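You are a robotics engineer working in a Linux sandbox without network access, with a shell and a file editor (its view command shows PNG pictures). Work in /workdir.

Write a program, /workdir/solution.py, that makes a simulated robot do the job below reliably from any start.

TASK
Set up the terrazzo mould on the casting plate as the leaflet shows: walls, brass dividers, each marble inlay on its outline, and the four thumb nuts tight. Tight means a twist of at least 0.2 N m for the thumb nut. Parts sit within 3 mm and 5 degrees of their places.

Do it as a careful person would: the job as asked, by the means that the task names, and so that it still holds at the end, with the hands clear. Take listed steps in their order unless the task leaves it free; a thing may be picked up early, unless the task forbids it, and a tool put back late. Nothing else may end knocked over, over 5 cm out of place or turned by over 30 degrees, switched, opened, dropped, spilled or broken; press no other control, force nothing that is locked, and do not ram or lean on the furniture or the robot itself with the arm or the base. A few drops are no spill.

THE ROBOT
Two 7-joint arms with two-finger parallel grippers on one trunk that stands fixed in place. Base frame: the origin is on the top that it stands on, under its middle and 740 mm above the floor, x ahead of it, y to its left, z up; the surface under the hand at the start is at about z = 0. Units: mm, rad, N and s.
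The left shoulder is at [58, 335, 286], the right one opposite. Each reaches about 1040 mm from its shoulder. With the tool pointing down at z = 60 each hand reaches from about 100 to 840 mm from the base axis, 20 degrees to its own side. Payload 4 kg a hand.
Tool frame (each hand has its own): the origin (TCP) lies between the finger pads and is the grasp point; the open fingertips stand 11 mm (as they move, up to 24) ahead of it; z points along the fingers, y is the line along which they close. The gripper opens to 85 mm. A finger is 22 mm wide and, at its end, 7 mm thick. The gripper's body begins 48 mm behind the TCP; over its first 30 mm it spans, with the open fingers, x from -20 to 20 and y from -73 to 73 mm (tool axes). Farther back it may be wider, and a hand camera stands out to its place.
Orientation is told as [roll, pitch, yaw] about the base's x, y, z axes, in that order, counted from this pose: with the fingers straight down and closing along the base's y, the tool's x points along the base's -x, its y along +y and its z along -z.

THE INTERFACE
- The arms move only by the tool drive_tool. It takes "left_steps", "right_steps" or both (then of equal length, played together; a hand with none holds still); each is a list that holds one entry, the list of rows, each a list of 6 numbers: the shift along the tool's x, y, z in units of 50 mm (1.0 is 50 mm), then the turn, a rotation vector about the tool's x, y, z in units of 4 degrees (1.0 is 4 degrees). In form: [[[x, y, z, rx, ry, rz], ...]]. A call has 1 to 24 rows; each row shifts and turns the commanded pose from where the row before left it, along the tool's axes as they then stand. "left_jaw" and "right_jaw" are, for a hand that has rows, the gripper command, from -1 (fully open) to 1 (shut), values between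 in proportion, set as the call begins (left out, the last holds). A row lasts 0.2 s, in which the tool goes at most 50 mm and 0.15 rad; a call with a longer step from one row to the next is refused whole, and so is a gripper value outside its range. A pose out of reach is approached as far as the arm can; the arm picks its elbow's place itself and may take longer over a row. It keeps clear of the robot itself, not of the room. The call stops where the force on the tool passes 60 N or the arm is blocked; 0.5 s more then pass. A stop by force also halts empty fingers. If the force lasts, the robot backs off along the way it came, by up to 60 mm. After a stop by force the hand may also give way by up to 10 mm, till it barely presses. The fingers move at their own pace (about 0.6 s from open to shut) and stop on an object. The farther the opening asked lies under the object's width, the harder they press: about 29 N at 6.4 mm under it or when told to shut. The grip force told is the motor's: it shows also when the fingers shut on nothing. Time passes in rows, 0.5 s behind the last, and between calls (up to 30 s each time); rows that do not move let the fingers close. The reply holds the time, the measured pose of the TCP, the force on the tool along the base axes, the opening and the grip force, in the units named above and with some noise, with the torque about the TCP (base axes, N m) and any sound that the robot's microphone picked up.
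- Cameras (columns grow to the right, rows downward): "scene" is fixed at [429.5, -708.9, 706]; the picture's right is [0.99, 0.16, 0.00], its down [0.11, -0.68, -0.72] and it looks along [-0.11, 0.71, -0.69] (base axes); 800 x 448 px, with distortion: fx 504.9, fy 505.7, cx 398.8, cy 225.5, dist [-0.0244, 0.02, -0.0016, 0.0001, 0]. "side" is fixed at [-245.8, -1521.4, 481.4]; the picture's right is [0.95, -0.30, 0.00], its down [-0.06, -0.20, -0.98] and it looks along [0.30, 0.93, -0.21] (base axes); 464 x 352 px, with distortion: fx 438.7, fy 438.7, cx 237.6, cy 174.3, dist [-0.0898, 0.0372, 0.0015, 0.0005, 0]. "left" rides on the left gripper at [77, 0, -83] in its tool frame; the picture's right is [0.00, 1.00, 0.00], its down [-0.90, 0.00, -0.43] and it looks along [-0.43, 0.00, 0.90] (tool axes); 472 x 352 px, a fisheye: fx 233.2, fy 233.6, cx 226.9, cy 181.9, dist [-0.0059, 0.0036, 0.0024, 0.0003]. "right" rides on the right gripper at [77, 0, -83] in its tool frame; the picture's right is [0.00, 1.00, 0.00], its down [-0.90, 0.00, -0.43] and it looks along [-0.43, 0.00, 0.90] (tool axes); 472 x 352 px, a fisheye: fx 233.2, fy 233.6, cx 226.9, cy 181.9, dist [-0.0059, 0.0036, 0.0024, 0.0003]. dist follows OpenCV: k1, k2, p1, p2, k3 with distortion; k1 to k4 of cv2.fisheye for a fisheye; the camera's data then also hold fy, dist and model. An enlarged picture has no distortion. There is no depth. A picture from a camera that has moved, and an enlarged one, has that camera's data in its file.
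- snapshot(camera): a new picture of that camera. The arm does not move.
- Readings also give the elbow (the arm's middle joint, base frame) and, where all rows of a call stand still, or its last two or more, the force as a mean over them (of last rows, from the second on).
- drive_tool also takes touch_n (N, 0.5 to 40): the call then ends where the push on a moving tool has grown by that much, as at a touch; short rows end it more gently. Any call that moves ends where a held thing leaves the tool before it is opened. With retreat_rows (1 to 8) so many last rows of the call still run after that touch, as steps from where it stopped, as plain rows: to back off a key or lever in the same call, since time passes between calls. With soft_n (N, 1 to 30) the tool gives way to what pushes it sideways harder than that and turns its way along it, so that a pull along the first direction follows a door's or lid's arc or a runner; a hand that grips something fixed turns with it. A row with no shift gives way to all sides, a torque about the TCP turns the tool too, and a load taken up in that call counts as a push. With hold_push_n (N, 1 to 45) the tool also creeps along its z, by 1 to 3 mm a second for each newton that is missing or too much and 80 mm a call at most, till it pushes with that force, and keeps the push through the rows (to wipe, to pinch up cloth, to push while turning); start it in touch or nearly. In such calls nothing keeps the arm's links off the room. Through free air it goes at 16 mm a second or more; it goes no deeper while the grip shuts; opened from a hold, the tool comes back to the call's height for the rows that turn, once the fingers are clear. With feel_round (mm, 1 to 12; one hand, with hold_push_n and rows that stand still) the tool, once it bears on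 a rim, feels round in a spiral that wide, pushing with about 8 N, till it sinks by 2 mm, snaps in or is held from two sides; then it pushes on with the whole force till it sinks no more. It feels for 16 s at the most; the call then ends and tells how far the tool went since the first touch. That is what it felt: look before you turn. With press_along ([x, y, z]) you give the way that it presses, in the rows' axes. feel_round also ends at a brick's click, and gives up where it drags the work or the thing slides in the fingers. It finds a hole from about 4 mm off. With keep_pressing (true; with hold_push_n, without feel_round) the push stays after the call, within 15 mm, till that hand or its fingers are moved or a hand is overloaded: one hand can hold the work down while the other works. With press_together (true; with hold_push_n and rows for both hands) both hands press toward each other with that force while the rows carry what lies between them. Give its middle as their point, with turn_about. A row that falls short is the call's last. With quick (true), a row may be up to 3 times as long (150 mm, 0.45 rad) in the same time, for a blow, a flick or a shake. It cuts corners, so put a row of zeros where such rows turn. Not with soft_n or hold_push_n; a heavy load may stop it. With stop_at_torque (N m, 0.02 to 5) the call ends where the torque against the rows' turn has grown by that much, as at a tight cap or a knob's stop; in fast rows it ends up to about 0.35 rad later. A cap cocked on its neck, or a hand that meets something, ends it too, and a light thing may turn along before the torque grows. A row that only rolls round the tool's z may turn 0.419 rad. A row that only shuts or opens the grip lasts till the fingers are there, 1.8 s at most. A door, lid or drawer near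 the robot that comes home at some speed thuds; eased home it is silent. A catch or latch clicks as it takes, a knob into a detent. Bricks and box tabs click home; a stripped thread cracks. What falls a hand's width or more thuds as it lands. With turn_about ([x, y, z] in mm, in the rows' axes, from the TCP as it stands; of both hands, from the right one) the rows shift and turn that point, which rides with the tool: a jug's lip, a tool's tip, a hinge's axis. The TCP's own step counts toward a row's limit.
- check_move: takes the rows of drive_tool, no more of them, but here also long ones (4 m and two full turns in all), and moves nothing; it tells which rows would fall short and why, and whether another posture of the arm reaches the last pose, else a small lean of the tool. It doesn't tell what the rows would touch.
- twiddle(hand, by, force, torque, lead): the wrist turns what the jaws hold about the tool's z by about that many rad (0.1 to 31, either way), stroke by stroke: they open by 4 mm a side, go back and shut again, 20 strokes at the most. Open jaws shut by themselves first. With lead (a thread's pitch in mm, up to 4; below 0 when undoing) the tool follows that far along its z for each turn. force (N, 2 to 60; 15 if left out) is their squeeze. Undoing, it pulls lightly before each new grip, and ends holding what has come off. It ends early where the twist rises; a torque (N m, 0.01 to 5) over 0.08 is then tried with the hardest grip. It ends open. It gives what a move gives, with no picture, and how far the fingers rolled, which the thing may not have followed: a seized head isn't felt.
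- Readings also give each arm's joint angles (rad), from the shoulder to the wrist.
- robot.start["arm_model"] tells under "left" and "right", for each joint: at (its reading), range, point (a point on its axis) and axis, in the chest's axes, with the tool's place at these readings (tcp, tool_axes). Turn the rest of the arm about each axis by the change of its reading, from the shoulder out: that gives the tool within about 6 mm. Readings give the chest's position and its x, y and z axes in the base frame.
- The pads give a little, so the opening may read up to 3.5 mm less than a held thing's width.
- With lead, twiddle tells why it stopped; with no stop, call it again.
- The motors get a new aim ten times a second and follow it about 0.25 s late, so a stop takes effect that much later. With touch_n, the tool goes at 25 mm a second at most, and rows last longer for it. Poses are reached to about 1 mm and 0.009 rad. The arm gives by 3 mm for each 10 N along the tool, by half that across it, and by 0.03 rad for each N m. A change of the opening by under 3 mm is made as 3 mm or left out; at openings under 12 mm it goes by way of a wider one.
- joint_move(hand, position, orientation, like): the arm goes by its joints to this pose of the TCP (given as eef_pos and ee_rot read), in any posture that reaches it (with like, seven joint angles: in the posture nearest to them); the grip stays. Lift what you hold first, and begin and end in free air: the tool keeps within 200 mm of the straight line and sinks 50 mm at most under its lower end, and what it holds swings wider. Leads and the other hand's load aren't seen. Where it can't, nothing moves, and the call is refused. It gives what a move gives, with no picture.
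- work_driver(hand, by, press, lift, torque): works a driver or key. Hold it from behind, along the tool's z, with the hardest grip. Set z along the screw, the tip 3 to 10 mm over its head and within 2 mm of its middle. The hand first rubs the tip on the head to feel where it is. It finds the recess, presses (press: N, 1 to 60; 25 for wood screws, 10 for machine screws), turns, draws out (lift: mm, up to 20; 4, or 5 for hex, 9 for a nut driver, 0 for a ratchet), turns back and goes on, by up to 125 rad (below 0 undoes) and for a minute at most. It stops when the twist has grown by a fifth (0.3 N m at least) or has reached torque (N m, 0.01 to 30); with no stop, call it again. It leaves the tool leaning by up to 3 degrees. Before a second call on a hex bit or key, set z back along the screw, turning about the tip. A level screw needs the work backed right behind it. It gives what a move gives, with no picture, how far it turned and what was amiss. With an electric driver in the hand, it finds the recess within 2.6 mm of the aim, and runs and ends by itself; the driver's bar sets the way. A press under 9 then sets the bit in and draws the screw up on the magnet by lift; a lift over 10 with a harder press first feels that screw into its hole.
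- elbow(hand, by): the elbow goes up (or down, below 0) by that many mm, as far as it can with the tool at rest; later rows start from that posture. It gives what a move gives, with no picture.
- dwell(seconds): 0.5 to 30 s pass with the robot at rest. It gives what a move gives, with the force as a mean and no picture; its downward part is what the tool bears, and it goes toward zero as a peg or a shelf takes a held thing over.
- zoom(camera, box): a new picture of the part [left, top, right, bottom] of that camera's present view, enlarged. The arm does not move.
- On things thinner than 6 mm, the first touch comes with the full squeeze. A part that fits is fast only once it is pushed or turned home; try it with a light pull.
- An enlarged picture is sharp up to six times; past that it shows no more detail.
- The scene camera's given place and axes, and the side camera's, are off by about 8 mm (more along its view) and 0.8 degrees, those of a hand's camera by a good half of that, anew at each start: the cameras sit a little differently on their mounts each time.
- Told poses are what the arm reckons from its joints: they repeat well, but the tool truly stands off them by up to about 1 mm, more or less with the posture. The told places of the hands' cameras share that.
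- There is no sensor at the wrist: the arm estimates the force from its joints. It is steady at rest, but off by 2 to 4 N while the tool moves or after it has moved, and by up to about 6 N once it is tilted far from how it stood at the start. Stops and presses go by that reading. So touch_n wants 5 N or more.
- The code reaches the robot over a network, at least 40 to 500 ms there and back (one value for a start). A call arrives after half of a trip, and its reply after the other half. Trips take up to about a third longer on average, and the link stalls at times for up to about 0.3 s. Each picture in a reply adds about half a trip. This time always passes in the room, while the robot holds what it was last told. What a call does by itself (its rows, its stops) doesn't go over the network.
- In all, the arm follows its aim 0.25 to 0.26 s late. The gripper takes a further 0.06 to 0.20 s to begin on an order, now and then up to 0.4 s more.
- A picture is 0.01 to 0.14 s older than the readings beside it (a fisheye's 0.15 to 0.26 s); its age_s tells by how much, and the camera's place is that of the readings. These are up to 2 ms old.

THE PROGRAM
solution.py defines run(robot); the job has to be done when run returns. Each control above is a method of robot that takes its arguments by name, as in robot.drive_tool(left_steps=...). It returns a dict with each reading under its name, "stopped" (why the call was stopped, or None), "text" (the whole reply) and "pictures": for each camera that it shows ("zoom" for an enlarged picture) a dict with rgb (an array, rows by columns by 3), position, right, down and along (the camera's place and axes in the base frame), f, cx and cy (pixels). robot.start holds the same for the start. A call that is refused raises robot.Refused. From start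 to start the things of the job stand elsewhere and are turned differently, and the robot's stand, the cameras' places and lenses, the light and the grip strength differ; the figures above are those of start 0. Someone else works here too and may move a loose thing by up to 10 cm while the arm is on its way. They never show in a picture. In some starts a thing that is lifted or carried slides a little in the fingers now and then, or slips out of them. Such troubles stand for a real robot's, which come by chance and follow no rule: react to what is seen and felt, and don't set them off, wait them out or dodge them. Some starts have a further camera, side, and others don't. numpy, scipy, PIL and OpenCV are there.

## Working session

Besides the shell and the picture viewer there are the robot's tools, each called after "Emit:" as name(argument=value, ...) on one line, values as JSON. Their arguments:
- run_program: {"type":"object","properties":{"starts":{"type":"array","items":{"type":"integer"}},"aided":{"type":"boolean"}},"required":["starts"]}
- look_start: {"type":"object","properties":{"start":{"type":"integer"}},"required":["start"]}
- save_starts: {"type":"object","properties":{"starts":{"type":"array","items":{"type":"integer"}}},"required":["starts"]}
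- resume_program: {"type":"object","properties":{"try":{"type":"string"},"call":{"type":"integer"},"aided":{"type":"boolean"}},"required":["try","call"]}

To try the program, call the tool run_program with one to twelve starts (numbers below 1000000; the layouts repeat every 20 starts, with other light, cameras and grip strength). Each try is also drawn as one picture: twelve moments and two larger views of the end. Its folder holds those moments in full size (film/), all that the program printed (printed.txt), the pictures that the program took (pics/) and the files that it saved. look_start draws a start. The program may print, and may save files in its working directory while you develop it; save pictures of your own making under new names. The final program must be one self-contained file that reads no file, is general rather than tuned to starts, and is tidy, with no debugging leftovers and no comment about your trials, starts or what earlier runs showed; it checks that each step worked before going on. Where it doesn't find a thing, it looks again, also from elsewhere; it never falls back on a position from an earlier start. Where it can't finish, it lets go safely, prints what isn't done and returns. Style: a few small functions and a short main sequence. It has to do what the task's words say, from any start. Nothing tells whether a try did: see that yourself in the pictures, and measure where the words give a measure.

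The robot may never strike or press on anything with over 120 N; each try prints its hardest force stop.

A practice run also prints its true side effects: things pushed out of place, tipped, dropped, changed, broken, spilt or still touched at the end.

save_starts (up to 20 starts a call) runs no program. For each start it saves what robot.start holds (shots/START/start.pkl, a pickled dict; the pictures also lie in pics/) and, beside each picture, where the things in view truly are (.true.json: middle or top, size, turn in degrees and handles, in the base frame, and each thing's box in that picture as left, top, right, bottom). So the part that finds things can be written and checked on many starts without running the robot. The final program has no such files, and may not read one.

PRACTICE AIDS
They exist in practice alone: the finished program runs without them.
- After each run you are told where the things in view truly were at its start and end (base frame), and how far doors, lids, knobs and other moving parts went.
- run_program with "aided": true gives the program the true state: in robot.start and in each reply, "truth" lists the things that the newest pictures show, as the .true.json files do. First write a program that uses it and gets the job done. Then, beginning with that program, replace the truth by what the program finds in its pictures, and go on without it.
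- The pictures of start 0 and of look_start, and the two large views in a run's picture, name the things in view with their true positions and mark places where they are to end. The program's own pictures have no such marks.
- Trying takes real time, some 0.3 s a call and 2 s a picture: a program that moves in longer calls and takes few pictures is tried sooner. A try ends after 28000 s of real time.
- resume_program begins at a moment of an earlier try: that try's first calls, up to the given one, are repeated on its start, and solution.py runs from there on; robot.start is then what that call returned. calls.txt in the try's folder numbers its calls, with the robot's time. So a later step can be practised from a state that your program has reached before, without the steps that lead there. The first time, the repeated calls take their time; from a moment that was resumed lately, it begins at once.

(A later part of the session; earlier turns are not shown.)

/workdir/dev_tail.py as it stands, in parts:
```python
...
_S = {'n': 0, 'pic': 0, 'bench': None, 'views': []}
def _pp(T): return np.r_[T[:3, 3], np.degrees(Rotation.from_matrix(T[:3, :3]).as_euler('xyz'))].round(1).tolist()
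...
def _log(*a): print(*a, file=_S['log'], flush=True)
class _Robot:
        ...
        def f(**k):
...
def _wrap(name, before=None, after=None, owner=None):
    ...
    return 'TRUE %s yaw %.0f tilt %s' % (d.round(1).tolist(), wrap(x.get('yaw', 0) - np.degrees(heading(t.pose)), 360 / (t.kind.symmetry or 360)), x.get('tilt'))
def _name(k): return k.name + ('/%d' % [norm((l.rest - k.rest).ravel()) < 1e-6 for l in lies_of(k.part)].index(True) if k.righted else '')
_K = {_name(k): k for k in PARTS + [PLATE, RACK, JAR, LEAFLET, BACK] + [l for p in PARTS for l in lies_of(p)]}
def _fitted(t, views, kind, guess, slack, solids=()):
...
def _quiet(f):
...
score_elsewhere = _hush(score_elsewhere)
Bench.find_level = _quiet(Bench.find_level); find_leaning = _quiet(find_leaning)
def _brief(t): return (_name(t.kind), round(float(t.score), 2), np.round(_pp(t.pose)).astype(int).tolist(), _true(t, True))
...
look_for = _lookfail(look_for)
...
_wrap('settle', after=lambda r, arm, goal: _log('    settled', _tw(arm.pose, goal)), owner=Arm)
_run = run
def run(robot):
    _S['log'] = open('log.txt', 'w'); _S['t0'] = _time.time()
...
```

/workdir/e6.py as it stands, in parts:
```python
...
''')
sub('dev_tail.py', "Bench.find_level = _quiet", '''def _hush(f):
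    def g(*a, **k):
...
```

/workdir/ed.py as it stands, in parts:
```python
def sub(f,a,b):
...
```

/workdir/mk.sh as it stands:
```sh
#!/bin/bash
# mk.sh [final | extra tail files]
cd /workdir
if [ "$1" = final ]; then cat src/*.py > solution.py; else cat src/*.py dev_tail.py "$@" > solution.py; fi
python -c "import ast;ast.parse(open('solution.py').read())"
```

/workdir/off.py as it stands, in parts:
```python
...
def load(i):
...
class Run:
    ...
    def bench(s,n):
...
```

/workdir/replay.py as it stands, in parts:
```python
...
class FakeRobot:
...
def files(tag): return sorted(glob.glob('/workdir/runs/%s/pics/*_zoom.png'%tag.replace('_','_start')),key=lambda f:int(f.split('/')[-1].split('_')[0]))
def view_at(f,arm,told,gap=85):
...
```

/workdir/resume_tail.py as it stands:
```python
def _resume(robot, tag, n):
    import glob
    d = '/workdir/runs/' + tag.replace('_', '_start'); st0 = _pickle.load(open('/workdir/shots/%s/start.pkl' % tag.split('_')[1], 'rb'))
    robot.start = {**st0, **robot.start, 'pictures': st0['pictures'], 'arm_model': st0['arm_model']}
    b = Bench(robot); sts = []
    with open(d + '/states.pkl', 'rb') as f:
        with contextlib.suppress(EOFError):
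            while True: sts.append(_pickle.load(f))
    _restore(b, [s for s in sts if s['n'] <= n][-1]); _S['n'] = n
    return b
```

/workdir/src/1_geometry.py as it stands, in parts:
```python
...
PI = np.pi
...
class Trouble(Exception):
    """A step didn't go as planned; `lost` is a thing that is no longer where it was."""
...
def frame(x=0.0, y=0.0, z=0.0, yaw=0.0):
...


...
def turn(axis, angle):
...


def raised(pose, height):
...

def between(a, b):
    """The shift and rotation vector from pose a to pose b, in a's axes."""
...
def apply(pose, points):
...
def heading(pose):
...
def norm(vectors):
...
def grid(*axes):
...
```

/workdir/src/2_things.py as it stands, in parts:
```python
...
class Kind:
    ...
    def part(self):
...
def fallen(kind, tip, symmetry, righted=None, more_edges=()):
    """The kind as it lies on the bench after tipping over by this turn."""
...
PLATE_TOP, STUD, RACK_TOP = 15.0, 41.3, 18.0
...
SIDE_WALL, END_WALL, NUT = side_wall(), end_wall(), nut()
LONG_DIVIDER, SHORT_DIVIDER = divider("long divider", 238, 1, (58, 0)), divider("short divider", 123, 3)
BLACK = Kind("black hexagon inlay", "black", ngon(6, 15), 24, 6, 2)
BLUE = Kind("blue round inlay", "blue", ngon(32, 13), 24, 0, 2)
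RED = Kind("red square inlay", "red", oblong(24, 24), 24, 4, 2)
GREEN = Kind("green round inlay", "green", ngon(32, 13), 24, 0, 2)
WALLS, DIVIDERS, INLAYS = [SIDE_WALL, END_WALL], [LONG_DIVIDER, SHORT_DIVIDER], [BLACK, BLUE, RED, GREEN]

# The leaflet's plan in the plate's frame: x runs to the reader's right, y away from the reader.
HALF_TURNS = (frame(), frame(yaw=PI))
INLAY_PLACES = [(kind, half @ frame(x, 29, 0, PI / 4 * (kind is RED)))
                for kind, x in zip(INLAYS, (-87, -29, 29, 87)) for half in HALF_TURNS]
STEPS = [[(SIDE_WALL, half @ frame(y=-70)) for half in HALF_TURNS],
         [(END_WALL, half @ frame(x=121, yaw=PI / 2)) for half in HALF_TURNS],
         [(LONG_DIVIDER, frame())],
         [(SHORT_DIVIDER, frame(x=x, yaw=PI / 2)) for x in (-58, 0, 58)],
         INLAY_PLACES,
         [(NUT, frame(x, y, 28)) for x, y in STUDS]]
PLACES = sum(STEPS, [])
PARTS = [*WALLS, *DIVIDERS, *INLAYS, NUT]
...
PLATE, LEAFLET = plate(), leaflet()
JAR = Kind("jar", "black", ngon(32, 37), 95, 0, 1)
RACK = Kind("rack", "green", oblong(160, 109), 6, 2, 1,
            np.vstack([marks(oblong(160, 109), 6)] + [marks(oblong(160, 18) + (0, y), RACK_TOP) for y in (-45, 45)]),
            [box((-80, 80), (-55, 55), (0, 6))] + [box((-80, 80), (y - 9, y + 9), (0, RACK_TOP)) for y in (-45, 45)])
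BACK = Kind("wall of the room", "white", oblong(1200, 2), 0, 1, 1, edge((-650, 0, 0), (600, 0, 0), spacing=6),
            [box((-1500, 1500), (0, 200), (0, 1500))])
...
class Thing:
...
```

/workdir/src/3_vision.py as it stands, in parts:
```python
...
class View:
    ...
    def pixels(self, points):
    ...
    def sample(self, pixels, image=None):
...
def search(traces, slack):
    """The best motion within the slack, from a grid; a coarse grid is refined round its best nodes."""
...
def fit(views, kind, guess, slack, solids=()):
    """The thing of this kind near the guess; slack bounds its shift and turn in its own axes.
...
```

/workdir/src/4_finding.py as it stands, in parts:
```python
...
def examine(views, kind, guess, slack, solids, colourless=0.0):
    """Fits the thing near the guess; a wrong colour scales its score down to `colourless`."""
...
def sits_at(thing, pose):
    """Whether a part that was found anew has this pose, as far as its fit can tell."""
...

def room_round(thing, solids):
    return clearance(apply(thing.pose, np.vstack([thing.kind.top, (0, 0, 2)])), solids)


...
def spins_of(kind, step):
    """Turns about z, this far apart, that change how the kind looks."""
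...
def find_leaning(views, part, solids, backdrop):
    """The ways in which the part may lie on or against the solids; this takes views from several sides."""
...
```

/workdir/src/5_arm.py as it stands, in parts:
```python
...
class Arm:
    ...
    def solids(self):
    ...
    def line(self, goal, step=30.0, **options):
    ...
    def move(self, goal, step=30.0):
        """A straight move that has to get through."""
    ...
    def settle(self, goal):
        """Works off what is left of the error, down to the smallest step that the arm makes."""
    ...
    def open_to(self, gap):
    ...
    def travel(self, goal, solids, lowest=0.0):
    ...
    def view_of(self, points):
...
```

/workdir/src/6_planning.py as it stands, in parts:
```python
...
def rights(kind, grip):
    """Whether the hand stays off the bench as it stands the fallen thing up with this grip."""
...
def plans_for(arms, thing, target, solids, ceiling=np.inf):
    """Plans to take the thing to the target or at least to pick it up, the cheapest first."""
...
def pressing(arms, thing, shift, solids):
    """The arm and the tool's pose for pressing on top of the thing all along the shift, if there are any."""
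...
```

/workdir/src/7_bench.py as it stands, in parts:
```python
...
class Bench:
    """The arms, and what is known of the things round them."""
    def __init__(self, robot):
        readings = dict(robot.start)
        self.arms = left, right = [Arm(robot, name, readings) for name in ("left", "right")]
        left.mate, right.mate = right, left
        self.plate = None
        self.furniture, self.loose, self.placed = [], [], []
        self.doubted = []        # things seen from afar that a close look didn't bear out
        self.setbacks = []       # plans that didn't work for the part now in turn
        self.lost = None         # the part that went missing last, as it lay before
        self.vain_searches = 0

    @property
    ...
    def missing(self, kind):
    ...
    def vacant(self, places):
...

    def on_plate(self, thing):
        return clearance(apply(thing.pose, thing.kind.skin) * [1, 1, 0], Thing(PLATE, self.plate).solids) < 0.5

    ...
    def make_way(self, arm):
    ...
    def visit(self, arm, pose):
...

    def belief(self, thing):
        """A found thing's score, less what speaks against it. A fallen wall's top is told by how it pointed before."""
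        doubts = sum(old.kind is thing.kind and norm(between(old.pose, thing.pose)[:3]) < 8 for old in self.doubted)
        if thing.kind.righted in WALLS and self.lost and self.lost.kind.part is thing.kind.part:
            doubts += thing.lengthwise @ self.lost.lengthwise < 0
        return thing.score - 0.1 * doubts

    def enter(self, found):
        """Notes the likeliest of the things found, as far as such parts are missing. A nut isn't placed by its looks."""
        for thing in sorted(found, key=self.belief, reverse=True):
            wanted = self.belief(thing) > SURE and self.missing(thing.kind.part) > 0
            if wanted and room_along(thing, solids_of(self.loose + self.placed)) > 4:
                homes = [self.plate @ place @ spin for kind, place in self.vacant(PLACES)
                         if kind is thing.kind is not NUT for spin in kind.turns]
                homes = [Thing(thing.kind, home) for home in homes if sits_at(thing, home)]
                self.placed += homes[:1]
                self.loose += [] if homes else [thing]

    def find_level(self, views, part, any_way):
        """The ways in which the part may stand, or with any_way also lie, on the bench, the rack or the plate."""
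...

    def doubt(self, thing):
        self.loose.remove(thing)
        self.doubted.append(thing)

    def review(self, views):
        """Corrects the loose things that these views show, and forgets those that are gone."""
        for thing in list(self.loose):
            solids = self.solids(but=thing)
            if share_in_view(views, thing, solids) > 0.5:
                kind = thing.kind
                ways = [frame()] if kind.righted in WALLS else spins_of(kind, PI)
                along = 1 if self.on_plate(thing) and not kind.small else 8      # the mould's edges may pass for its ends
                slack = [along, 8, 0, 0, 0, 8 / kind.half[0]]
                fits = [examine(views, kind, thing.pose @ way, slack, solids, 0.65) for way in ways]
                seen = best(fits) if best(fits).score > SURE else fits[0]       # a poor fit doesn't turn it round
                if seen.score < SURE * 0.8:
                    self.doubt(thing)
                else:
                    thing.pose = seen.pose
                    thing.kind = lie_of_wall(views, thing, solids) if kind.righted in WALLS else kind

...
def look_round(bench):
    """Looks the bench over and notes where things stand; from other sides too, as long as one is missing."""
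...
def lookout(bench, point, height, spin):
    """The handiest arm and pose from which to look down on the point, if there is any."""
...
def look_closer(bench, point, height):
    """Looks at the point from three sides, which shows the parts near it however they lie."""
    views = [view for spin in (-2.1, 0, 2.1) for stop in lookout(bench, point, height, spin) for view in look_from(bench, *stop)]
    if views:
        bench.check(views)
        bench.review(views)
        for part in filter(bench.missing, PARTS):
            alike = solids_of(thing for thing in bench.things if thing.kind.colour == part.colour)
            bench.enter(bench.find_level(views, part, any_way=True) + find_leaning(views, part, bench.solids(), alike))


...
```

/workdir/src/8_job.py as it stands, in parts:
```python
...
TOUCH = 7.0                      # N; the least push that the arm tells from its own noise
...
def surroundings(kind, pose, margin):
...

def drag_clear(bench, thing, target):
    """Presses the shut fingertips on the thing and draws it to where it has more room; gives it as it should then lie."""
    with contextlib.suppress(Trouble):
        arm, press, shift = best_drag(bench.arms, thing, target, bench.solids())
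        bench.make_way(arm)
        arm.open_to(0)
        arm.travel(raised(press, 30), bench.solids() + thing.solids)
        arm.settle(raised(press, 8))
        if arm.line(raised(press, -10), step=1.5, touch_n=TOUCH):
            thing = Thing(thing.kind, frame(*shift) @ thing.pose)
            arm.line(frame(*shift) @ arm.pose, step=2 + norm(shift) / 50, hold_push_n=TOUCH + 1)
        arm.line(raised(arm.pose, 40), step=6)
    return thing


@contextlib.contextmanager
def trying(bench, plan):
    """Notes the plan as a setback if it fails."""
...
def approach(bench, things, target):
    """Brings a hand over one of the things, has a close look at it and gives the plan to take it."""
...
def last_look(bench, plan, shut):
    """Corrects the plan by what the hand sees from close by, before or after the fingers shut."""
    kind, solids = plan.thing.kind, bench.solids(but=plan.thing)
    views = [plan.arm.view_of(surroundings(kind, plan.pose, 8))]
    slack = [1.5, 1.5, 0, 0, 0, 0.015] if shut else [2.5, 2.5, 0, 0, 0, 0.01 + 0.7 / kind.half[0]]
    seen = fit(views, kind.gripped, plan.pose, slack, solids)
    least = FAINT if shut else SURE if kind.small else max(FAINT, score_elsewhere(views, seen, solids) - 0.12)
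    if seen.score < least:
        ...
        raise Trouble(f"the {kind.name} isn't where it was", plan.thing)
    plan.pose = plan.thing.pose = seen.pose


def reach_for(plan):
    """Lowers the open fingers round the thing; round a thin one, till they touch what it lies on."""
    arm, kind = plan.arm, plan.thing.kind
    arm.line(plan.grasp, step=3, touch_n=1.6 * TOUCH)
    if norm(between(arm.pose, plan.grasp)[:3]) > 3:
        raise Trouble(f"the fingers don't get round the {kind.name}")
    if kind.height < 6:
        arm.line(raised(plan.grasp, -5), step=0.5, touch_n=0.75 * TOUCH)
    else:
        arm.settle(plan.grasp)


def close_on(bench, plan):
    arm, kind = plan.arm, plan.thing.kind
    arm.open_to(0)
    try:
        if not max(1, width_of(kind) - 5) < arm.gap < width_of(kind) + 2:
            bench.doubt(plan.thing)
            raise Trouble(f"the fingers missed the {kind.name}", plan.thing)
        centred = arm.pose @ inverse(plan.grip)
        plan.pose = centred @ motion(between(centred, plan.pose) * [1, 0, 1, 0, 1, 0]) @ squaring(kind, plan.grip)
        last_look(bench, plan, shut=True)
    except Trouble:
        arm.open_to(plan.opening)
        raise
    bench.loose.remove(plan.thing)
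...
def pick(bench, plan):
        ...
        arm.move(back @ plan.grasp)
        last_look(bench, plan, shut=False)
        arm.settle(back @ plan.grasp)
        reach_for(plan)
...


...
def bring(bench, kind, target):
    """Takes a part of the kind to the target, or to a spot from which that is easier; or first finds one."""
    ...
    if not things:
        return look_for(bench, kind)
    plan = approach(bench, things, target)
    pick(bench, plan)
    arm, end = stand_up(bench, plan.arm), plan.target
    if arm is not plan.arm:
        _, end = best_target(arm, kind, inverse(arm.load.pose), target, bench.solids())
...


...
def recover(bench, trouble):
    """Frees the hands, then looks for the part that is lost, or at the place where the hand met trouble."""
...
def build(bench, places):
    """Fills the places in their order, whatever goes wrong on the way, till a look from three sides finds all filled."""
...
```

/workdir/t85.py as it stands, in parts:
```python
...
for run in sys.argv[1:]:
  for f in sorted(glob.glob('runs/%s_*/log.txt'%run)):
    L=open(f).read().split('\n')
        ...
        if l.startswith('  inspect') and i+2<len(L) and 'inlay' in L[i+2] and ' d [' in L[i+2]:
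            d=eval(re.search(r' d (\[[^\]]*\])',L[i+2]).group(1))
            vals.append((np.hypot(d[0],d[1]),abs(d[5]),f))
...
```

```bash
cd /workdir; cp -r src old/src_036; cat ed.py; python - <<'E'
from ed import *
sub(2,'''WALLS, DIVIDERS, INLAYS = [SIDE_WALL, END_WALL], [LONG_DIVIDER, SHORT_DIVIDER], [BLACK, BLUE, RED, GREEN]
''','''WALLS, DIVIDERS, INLAYS = [SIDE_WALL, END_WALL], [LONG_DIVIDER, SHORT_DIVIDER], [BLACK, BLUE, RED, GREEN]
TUMBLED = fallen(RED, turn(1, PI / 2), 1)        # a cube with its top towards x; its shape doesn't show that
''')
sub(4,'''def room_round(thing, solids):''','''def hangs_at(thing, pose):
    """Whether a long part has entered the place with this pose, be it aslant."""
    return not thing.kind.small and (np.abs(between(pose, thing.pose)) < [4, 2.5, 25, 0.1, 20 / thing.kind.half[0], 0.025]).all()


def veins_of(view, pose, tip=0.0):
    """The marbling on top of the cube at this pose or, tipped by a quarter turn, on its side towards x."""
    steps = np.arange(-10.5, 10.6, 0.5)
    face = apply(pose @ frame(z=RED.half[2]) @ turn(1, tip), grid(steps, steps, RED.half[2:]))
    green = view.sample(view.pixels(face.reshape(len(steps), -1, 3)))[..., 1]
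    return cv2.GaussianBlur(green, (0, 0), 1) - cv2.GaussianBlur(green, (0, 0), 8)


def vein_match(veins, known):
    """How much the marbling is like one of the known ones, any way round; 1 at the most."""
    return max(cv2.matchTemplate(veins, np.rot90(old[3:-3, 3:-3], turns).copy(), cv2.TM_CCOEFF_NORMED).max()
               for old in known for turns in range(4))


def room_round(thing, solids):''')
sub(7,'''        self.vain_searches = 0
''','''        self.veins = []          # the marbling on top of the square inlays
        self.vain_searches = 0
''')
sub(7,'''    def on_plate(self, thing):''','''    def homes(self, kind):
        """The poses in which a part of the kind would fill a vacant place."""
        return [self.plate @ place @ spin for other, place in self.vacant(PLACES) if other is kind for spin in kind.turns]

    def on_plate(self, thing):''')
sub(7,'''    def belief(self, thing):
        """A found thing's score, less what speaks against it. A fallen wall's top is told by how it pointed before."""
        doubts = sum(old.kind is thing.kind and norm(between(old.pose, thing.pose)[:3]) < 8 for old in self.doubted)
''','''    def doubts(self, thing):
        return sum(old.kind is thing.kind and norm(between(old.pose, thing.pose)[:3]) < 8 for old in self.doubted)

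    def belief(self, thing):
        """A found thing's score, less what speaks against it. A fallen wall's top is told by how it pointed before."""
        doubts = self.doubts(thing)
''')
sub(7,'''                homes = [self.plate @ place @ spin for kind, place in self.vacant(PLACES)
                         if kind is thing.kind is not NUT for spin in kind.turns]
                homes = [Thing(thing.kind, home) for home in homes if sits_at(thing, home)]
''','''                homes = [Thing(thing.kind, home) for home in self.homes(thing.kind)
                         if thing.kind is not NUT and sits_at(thing, home)]
''')
sub(7,'''    def doubt(self, thing):''','''    def find_hanging(self, views, part):
        """The ways in which a long part may be caught aslant in a vacant place."""
        slack = [1.5, 1.5, 12, 0.03, 18 / part.half[0], 0.01]
        return [] if part.small else [examine(views, part, raised(home, 12), slack, self.solids()) for home in self.homes(part)]

    def doubt(self, thing):''')
sub(7,'''ways = [frame()] if kind.righted in WALLS else spins_of(kind, PI)''','''ways = [frame()] if kind.righted in [*WALLS, RED] else spins_of(kind, PI)''')
sub(7,'''            bench.enter(bench.find_level(views, part, any_way=True) + find_leaning(views, part, bench.solids(), alike))
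''','''            aslant = find_leaning(views, part, bench.solids(), alike) + bench.find_hanging(views, part)
            bench.enter(bench.find_level(views, part, any_way=True) + aslant)
''')
sub(8,'''def drag_clear(bench, thing, target):''','''def poise(bench, arm, press, thing):
    """Brings the shut fingertips just over the pose in which they are to press on the thing."""
    bench.make_way(arm)
    arm.open_to(0)
    arm.travel(raised(press, 30), bench.solids() + thing.solids)
    arm.settle(raised(press, 8))


def drag_clear(bench, thing, target):''')
sub(8,'''        bench.make_way(arm)
        arm.open_to(0)
        arm.travel(raised(press, 30), bench.solids() + thing.solids)
        arm.settle(raised(press, 8))
        if arm.line''','''        poise(bench, arm, press, thing)
        if arm.line''')
sub(8,'''@contextlib.contextmanager
def trying''','''def press_home(bench, thing):
    """Presses down the higher end of a wall or divider that is caught aslant in its place."""
    end = thing.pose @ frame(np.copysign(0.7 * thing.kind.half[0], thing.pose[2, 0]))
    height = end[2, 3] - PLATE_TOP
    bench.doubt(thing)
    for arm, press in pressing(bench.arms, Thing(thing.kind, end), np.array([0, 0, -height]), bench.solids()):
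        poise(bench, arm, press, thing)
        arm.line(raised(press, -height - 8), step=1.5, touch_n=3 * TOUCH)
        arm.line(raised(press, 40), step=6)
    raise Trouble(f"the {thing.kind.name} is caught in its place", thing)


@contextlib.contextmanager
def trying''')
sub(8,'''    """Corrects the plan by what the hand sees from close by, before or after the fingers shut."""''','''    """Corrects the plan by what the hand sees from close by, before or after the fingers shut; gives that view."""''')
sub(8,'''    plan.pose = plan.thing.pose = seen.pose

''','''    plan.pose = plan.thing.pose = seen.pose
    return views[0]


def side_matches(bench, cube):
    """Looks at the cube's sides; gives for each how much it is marbled like a top, and the pose with x towards it."""
    for way in (cube.pose @ spin for spin in RED.turns):
        for arm, pose in lookout(bench, apply(way, [20, 0, 0]), way[2, 3] + 70, heading(way)):
            with contextlib.suppress(Trouble):
                bench.visit(arm, pose)
                view = arm.view_of(surroundings(RED, way, 12))
                seen = fit([view], RED, way, [3, 3, 0, 0, 0, 0.07], bench.solids(but=cube))
                yield vein_match(veins_of(view, seen.pose, PI / 2), bench.veins), way


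def check_top(bench, cube, view):
    """Makes sure by its veins that a square inlay hasn't tumbled; if one of its sides was its top, notes that."""
    veins = veins_of(view, cube.pose)
    if not bench.veins or vein_match(veins, bench.veins) > 0.6:
        return bench.veins.append(veins)
    match, way = max(side_matches(bench, cube), key=lambda side: side[0], default=(0, None))
    if match > 0.65:
        cube.kind, cube.pose = TUMBLED, way
    else:
        bench.veins.append(veins)
    raise Trouble(f"the {RED.name} shows another face")

''')
sub(8,'''        last_look(bench, plan, shut=False)
''','''        view = last_look(bench, plan, shut=False)
        if kind is RED:
            check_top(bench, plan.thing, view)
''')
sub(8,'''        return look_for(bench, kind)
    plan = approach''','''        return look_for(bench, kind)
    for thing in things:
        if bench.doubts(thing) < 2 and any(hangs_at(thing, home) for home in bench.homes(thing.kind)):
            return press_home(bench, thing)
    plan = approach''')
s=open('dev_tail.py').read()
s=s.replace("def _name(k): return k.name +","def _name(k): return 'red square inlay/T' if k is TUMBLED else k.name +").replace("PARTS + [PLATE, RACK, JAR, LEAFLET, BACK] +","PARTS + [TUMBLED, PLATE, RACK, JAR, LEAFLET, BACK] +")
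s=s.replace("Bench.find_level = _quiet(Bench.find_level);","Bench.find_level = _quiet(Bench.find_level); Bench.find_hanging = _quiet(Bench.find_hanging);")
s=s.replace("_run = run\n","_wrap('vein_match', after=lambda r, *a: _log('    VEINS %.2f' % r))\n_wrap('press_home', lambda b, t: _log('  PRESS_HOME', _pp(t.pose)))\n_run = run\n")
open('dev_tail.py','w').write(s)
E
awk 'length>130{print FILENAME": "FNR}' src/*.py; cat > t92.py <<'E'
import time
from replay import *
np.set_printoptions(precision=2,suppress=True,linewidth=170)
st=pickle.load(open('runs/037_start119/states.pkl','rb')); K={k.name:k for k in PARTS+[PLATE,RACK,JAR,LEAFLET,BACK]}
b=Bench(FakeRobot(119)); b.plate=st['plate']
for a in b.arms: a.camera.mount,a.camera.balance=st['cams'][a.name]
for k in('furniture','loose'): setattr(b,k,[Thing(K[n],p) for n,p in st[k]])
del b.loose[1]
F={int(f.split('/')[-1].split('_')[0]):f for f in files('037_119')}
for ns in((111,112,115,116,121,122),(130,131,134,135,140,141),(148,149,156,157,162,163),(171,172,176,177,181,182)):
  for arm in b.arms:
    V=[view_at(F[n],arm,st['told'][arm.name]) for n in ns]; t0=time.time()
    H=b.find_hanging(V,SIDE_WALL)
    print(ns[0],arm.name,[(round(t.score,2),between(h,t.pose)*[1,1,1,57,57,57],hangs_at(t,h)) for t,h in zip(H,b.homes(SIDE_WALL))],'%.1fs'%(time.time()-t0))
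E
python t92.py
```

```text
def sub(f,a,b):
    f='/workdir/src/'+[x for x in __import__('os').listdir('/workdir/src') if x.startswith(str(f))][0] if isinstance(f,int) else f
    s=open(f).read(); assert s.count(a)==1,(f,a,s.count(a)); open(f,'w').write(s.replace(a,b))
def span(f,a,b,new):
    f='/workdir/src/'+[x for x in __import__('os').listdir('/workdir/src') if x.startswith(str(f))][0] if isinstance(f,int) else f
    s=open(f).read(); i=s.index(a); j=s.index(b,i) if b else len(s); open(f,'w').write(s[:i]+new+s[j:])
111 left [(np.float64(0.82), array([-0.11,  0.02,  7.49,  0.24, -2.69,  0.21]), np.True_), (np.float64(0.0), array([-1.23, -0.97, 24.25,  0.8 , -2.86, -0.02]), np.True_)] 0.7s
111 right [(np.float64(0.51), array([-1.06, -0.88, 23.85, -0.98, -2.91, -0.03]), np.True_), (np.float64(0.01), array([ 0.1 ,  0.09,  4.8 , -0.55, -1.31,  0.15]), np.True_)] 0.5s
130 left [(np.float64(0.82), array([-0.17, -0.2 ,  7.37,  0.05, -2.7 ,  0.19]), np.True_), (np.float64(0.06), array([-0.2 ,  0.74,  0.24,  1.5 ,  1.63, -0.01]), np.True_)] 0.5s
130 right [(np.float64(0.48), array([-0.82,  0.99, 24.8 ,  4.9 , -3.94,  0.41]), np.True_), (np.float64(0.1), array([ 1.65,  0.28, 11.9 ,  0.96, -0.47,  0.3 ]), np.True_)] 0.5s
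148 left [(np.float64(0.8), array([-0.41, -0.13,  7.49,  0.05, -2.71,  0.21]), np.True_), (np.float64(0.01), array([ 0.08, -1.16, 22.92,  0.88, -0.76,  0.18]), np.True_)] 0.5s
148 right [(np.float64(0.49), array([-1.24,  0.15, 24.16,  1.33, -2.61,  0.  ]), np.True_), (np.float64(0.01), array([ 0.09, -0.35,  2.58,  2.94, -0.96, -0.05]), np.True_)] 0.5s
171 left [(np.float64(0.84), array([-0.24, -0.02,  7.04,  0.09, -2.71,  0.22]), np.True_), (np.float64(0.07), array([-0.45,  1.41,  0.91,  1.52,  0.44, -0.12]), np.True_)] 0.5s
171 right [(np.float64(0.5), array([-0.93, -0.26, 26.39,  0.83, -4.18,  0.29]), np.False_), (np.float64(0.1), array([ 1.9 ,  0.97, 12.34, -0.19, -0.71, -0.05]), np.True_)] 0.5s
```

```bash
cd /workdir; cat > exp_tail.py <<'E'
def _main(robot):
    if robot.start['time'] > 1:
        b = _resume(robot, '037_119', 84); del b.loose[1]
        recover(b, Trouble('slipped', Thing(SIDE_WALL, raised(b.plate @ STEPS[0][0][1], 60))))
        build(b, STEPS[0]); return
    b = Bench(robot); look_round(b)
    places = [p for p in INLAY_PLACES if p[0] is RED]; target = b.plate @ places[0][1]
    rng = np.random.default_rng(int(abs(b.loose[0].pose[0, 3]) * 100))
    for cube in [t for t in b.loose if t.kind is RED]:
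        try:
            plan = approach(b, [cube], target); plan.arm.open_to(plan.opening); plan.arm.move(raised(plan.grasp, 22))
            check_top(b, cube, last_look(b, plan, shut=False))
            plans = [(next(plans_for(b.arms, Thing(TUMBLED, cube.pose @ s), target, b.solids(but=cube)), None), s) for s in RED.turns]
            good = [s for p, s in plans if p and rights(TUMBLED, p.grip)]; _log('  TIP options', len(good))
            cube.kind, cube.pose = TUMBLED, cube.pose @ good[rng.integers(len(good))]
            bring(b, RED, target)
        except Trouble as t: recover(b, t)
    _log('==== TIPPED'); build(b, places); _log('TRUTH', [(x['name'], x['centre'], x['yaw'], x['tilt']) for x in sum(_S['recent'], []) if 'square' in x['name']][-2:])
E
./mk.sh resume_tail.py exp_tail.py; cat > t93.py <<'E'
from off import *
import re
for d in sorted(glob.glob('runs/035_start*')+glob.glob('runs/032_start*')):
    tag=d[5:].replace('_start','_'); r=Run(tag); out=[]
    for l in open(d+'/log.txt'):
        if l.startswith('  checked'):
            ns=eval(re.search(r'\[[^\]]*\]',l).group(0)); b=r.bench(ns[0]); V=[r.view(n) for n in ns]
            for part in WALLS+DIVIDERS:
                for t,h in zip(b.find_hanging(V,part),b.homes(part)):
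                    if t.score>0.3: out.append((ns[0],part.name,round(float(t.score),2),(between(h,t.pose)*[1,1,1,57,57,57]).round(1).tolist(),b.missing(part)))
    print(tag,out,flush=True)
E
nohup python t93.py > v/t93.txt 2>&1 &
```

```text
(no output)
```

Emit:
resume_program(try="037_start119", call=84)

```text
start 119: the program ran to its end; ended at 3965 s after 1127 calls; force stops 0; side effects: none; picture: runs/039_start119/film.png
truly, at the start (base frame, mm): side wall middle [335.0, 175.0, 14.0], turned 180.0 degrees; end wall middle [346.0, 138.0, 14.0], turned 2.0 degrees; side wall middle [357.0, 248.0, 14.0], turned 175.0 degrees; end wall middle [644.0, 299.0, 14.0], turned -65.0 degrees; long divider middle [335.0, -280.0, 18.0], turned 0.0 degrees; short divider middle [335.0, -320.0, 18.0], turned 0.0 degrees; short divider middle [335.0, -360.0, 18.0], turned 0.0 degrees; short divider middle [335.0, -400.0, 18.0], turned 0.0 degrees; round inlay middle [177.0, -119.0, 12.0], turned -16.0 degrees; round inlay middle [160.0, 90.0, 12.0], turned -85.0 degrees; square inlay middle [214.0, 345.0, 12.0], turned -36.0 degrees; square inlay middle [165.0, -41.0, 12.0], turned -98.0 degrees; round inlay middle [275.0, -239.0, 12.0], turned 63.0 degrees; round inlay middle [61.0, -241.0, 12.0], turned 155.0 degrees; hexagon inlay middle [71.0, -163.0, 12.0], turned 1.0 degrees; hexagon inlay middle [208.0, -397.0, 12.0], turned 61.0 degrees
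truly, at the end (base frame, mm): side wall middle [405.0, -51.0, 29.0], turned 90.0 degrees; end wall middle [346.0, 138.0, 14.0], turned 2.0 degrees; side wall middle [264.0, -49.0, 29.0], turned -90.0 degrees; end wall middle [644.0, 299.0, 14.0], turned -65.0 degrees; long divider middle [335.0, -280.0, 18.0], turned 0.0 degrees; short divider middle [335.0, -320.0, 18.0], turned 0.0 degrees; short divider middle [335.0, -360.0, 18.0], turned 0.0 degrees; short divider middle [335.0, -400.0, 18.0], turned 0.0 degrees; round inlay middle [177.0, -119.0, 12.0], turned -16.0 degrees; round inlay middle [160.0, 90.0, 12.0], turned -85.0 degrees; square inlay middle [214.0, 345.0, 12.0], turned -36.0 degrees; square inlay middle [165.0, -41.0, 12.0], turned -98.0 degrees; round inlay middle [275.0, -239.0, 12.0], turned 63.0 degrees; round inlay middle [61.0, -241.0, 12.0], turned 155.0 degrees; hexagon inlay middle [71.0, -163.0, 12.0], turned 1.0 degrees; hexagon inlay middle [208.0, -397.0, 12.0], turned 61.0 degrees
```

```bash
cd /workdir; cat mk.sh; ls src; cat v/t93.txt | tail -20; grep -n -E "PRESS_HOME|END|!!" runs/039_start119/log.txt | head -40; wc -l runs/039_start119/calls.txt; cat runs/039_start119/printed.txt | head -30
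```

```text
#!/bin/bash
# mk.sh [final | extra tail files]
cd /workdir
if [ "$1" = final ]; then cat src/*.py > solution.py; else cat src/*.py dev_tail.py "$@" > solution.py; fi
python -c "import ast;ast.parse(open('solution.py').read())"
1_geometry.py
2_things.py
3_vision.py
4_finding.py
5_arm.py
6_planning.py
7_bench.py
8_job.py
032_67 []
032_69 []
032_70 []
032_71 []
032_72 []
032_77 []
032_79 []
032_83 []
035_103 []
035_73 []
035_74 []
035_75 []
035_76 []
035_78 []
035_80 []
035_81 []
035_84 []
035_88 []
035_90 []
035_99 []
1:  !! slipped call 84
17:  PRESS_HOME [264.5, -51.3, 20.6, -0.0, -2.6, -90.0]
29:  !! the side wall is caught in its place call 108
46:  PRESS_HOME [264.7, -50.8, 12.4, -0.0, 0.2, -90.0]
61:  !! the side wall is caught in its place call 135
94:  !! there is no way to take the side wall call 168
95:  !! the fingers can't get at the side wall call 168
145:  !! there is no way to take the side wall call 223
146:  !! the fingers can't get at the side wall call 223
182:  PRESS_HOME [263.9, -49.9, 9.8, -0.5, 0.0, -89.9]
196:  !! the side wall is caught in its place call 268
246:  !! there is no way to take the side wall call 323
247:  !! the fingers can't get at the side wall call 323
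367:  !! the side wall isn't where it was call 429
430:  !! there is no way to take the side wall call 504
431:  !! the fingers can't get at the side wall call 504
543:  !! there is no way to take the side wall call 639
544:  !! the fingers can't get at the side wall call 639
595:  !! there is no way to take the side wall call 696
596:  !! the fingers can't get at the side wall call 696
632:  !! there is no way to take the side wall call 730
633:  !! the fingers can't get at the side wall call 730
800:  !! STRUCK [('side wall', 1.0, [264, -50, 15, 0, 0, -90], ''), ('side wall', 1.0, [404, -50, 15, 0, 0, 90], '')]
836:  !! STRUCK [('side wall', 1.0, [404, -50, 15, 0, 0, 90], '')]
872:  !! there is no way to take the side wall call 939
873:  !! the fingers can't get at the side wall call 939
903:  !! STRUCK [('side wall', 1.0, [264, -50, 15, 0, 0, -90], ''), ('side wall', 1.0, [404, -50, 15, 0, 0, 90], '')]
908:  !! there is no way to take the side wall call 972
909:  !! the fingers can't get at the side wall call 972
970:  !! the side wall isn't where it was call 1022
1031:  !! STRUCK [('side wall', 1.0, [404, -50, 15, 0, 0, 90], ''), ('side wall', 1.0, [264, -50, 15, 0, 0, -90], '')]
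1157:END real 5666 cpu 2110 calls 1211 pics 378
1211 runs/039_start119/calls.txt
```

```bash
cd /workdir; diff -r old/src_036 src | head -400
```

```text
diff -r old/src_036/2_things.py src/2_things.py
285a286
> TUMBLED = fallen(RED, turn(1, PI / 2), 1)        # a cube with its top towards x; its shape doesn't show that
diff -r old/src_036/4_finding.py src/4_finding.py
167a168,186
> def hangs_at(thing, pose):
>     """Whether a long part has entered the place with this pose, be it aslant."""
>     return not thing.kind.small and (np.abs(between(pose, thing.pose)) < [4, 2.5, 25, 0.1, 20 / thing.kind.half[0], 0.025]).all()
> 
> 
> def veins_of(view, pose, tip=0.0):
>     """The marbling on top of the cube at this pose or, tipped by a quarter turn, on its side towards x."""
>     steps = np.arange(-10.5, 10.6, 0.5)
>     face = apply(pose @ frame(z=RED.half[2]) @ turn(1, tip), grid(steps, steps, RED.half[2:]))
>     green = view.sample(view.pixels(face.reshape(len(steps), -1, 3)))[..., 1]
>     return cv2.GaussianBlur(green, (0, 0), 1) - cv2.GaussianBlur(green, (0, 0), 8)
> 
> 
> def vein_match(veins, known):
>     """How much the marbling is like one of the known ones, any way round; 1 at the most."""
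>     return max(cv2.matchTemplate(veins, np.rot90(old[3:-3, 3:-3], turns).copy(), cv2.TM_CCOEFF_NORMED).max()
>                for old in known for turns in range(4))
> 
> 
diff -r old/src_036/7_bench.py src/7_bench.py
16a17
>         self.veins = []          # the marbling on top of the square inlays
32a34,37
>     def homes(self, kind):
>         """The poses in which a part of the kind would fill a vacant place."""
>         return [self.plate @ place @ spin for other, place in self.vacant(PLACES) if other is kind for spin in kind.turns]
> 
52a58,60
>     def doubts(self, thing):
>         return sum(old.kind is thing.kind and norm(between(old.pose, thing.pose)[:3]) < 8 for old in self.doubted)
> 
55c63
<         doubts = sum(old.kind is thing.kind and norm(between(old.pose, thing.pose)[:3]) < 8 for old in self.doubted)
---
>         doubts = self.doubts(thing)
65,67c73,74
<                 homes = [self.plate @ place @ spin for kind, place in self.vacant(PLACES)
<                          if kind is thing.kind is not NUT for spin in kind.turns]
<                 homes = [Thing(thing.kind, home) for home in homes if sits_at(thing, home)]
---
>                 homes = [Thing(thing.kind, home) for home in self.homes(thing.kind)
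>                          if thing.kind is not NUT and sits_at(thing, home)]
76a84,88
>     def find_hanging(self, views, part):
>         """The ways in which a long part may be caught aslant in a vacant place."""
>         slack = [1.5, 1.5, 12, 0.03, 18 / part.half[0], 0.01]
>         return [] if part.small else [examine(views, part, raised(home, 12), slack, self.solids()) for home in self.homes(part)]
> 
87c99
<                 ways = [frame()] if kind.righted in WALLS else spins_of(kind, PI)
---
>                 ways = [frame()] if kind.righted in [*WALLS, RED] else spins_of(kind, PI)
199c211,212
<             bench.enter(bench.find_level(views, part, any_way=True) + find_leaning(views, part, bench.solids(), alike))
---
>             aslant = find_leaning(views, part, bench.solids(), alike) + bench.find_hanging(views, part)
>             bench.enter(bench.find_level(views, part, any_way=True) + aslant)
diff -r old/src_036/8_job.py src/8_job.py
34a35,42
> def poise(bench, arm, press, thing):
>     """Brings the shut fingertips just over the pose in which they are to press on the thing."""
>     bench.make_way(arm)
>     arm.open_to(0)
>     arm.travel(raised(press, 30), bench.solids() + thing.solids)
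>     arm.settle(raised(press, 8))
> 
> 
39,42c47
<         bench.make_way(arm)
<         arm.open_to(0)
<         arm.travel(raised(press, 30), bench.solids() + thing.solids)
<         arm.settle(raised(press, 8))
---
>         poise(bench, arm, press, thing)
49a55,66
> def press_home(bench, thing):
>     """Presses down the higher end of a wall or divider that is caught aslant in its place."""
>     end = thing.pose @ frame(np.copysign(0.7 * thing.kind.half[0], thing.pose[2, 0]))
>     height = end[2, 3] - PLATE_TOP
>     bench.doubt(thing)
>     for arm, press in pressing(bench.arms, Thing(thing.kind, end), np.array([0, 0, -height]), bench.solids()):
>         poise(bench, arm, press, thing)
>         arm.line(raised(press, -height - 8), step=1.5, touch_n=3 * TOUCH)
>         arm.line(raised(press, 40), step=6)
>     raise Trouble(f"the {thing.kind.name} is caught in its place", thing)
> 
> 
80c97
<     """Corrects the plan by what the hand sees from close by, before or after the fingers shut."""
---
>     """Corrects the plan by what the hand sees from close by, before or after the fingers shut; gives that view."""
89a107,131
>     return views[0]
> 
> 
> def side_matches(bench, cube):
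>     """Looks at the cube's sides; gives for each how much it is marbled like a top, and the pose with x towards it."""
>     for way in (cube.pose @ spin for spin in RED.turns):
>         for arm, pose in lookout(bench, apply(way, [20, 0, 0]), way[2, 3] + 70, heading(way)):
>             with contextlib.suppress(Trouble):
>                 bench.visit(arm, pose)
>                 view = arm.view_of(surroundings(RED, way, 12))
>                 seen = fit([view], RED, way, [3, 3, 0, 0, 0, 0.07], bench.solids(but=cube))
>                 yield vein_match(veins_of(view, seen.pose, PI / 2), bench.veins), way
> 
> 
> def check_top(bench, cube, view):
>     """Makes sure by its veins that a square inlay hasn't tumbled; if one of its sides was its top, notes that."""
>     veins = veins_of(view, cube.pose)
>     if not bench.veins or vein_match(veins, bench.veins) > 0.6:
>         return bench.veins.append(veins)
>     match, way = max(side_matches(bench, cube), key=lambda side: side[0], default=(0, None))
>     if match > 0.65:
>         cube.kind, cube.pose = TUMBLED, way
>     else:
>         bench.veins.append(veins)
>     raise Trouble(f"the {RED.name} shows another face")
128c170,172
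<         last_look(bench, plan, shut=False)
---
>         view = last_look(bench, plan, shut=False)
>         if kind is RED:
>             check_top(bench, plan.thing, view)
289a334,336
>     for thing in things:
>         if bench.doubts(thing) < 2 and any(hangs_at(thing, home) for home in bench.homes(thing.kind)):
>             return press_home(bench, thing)
```

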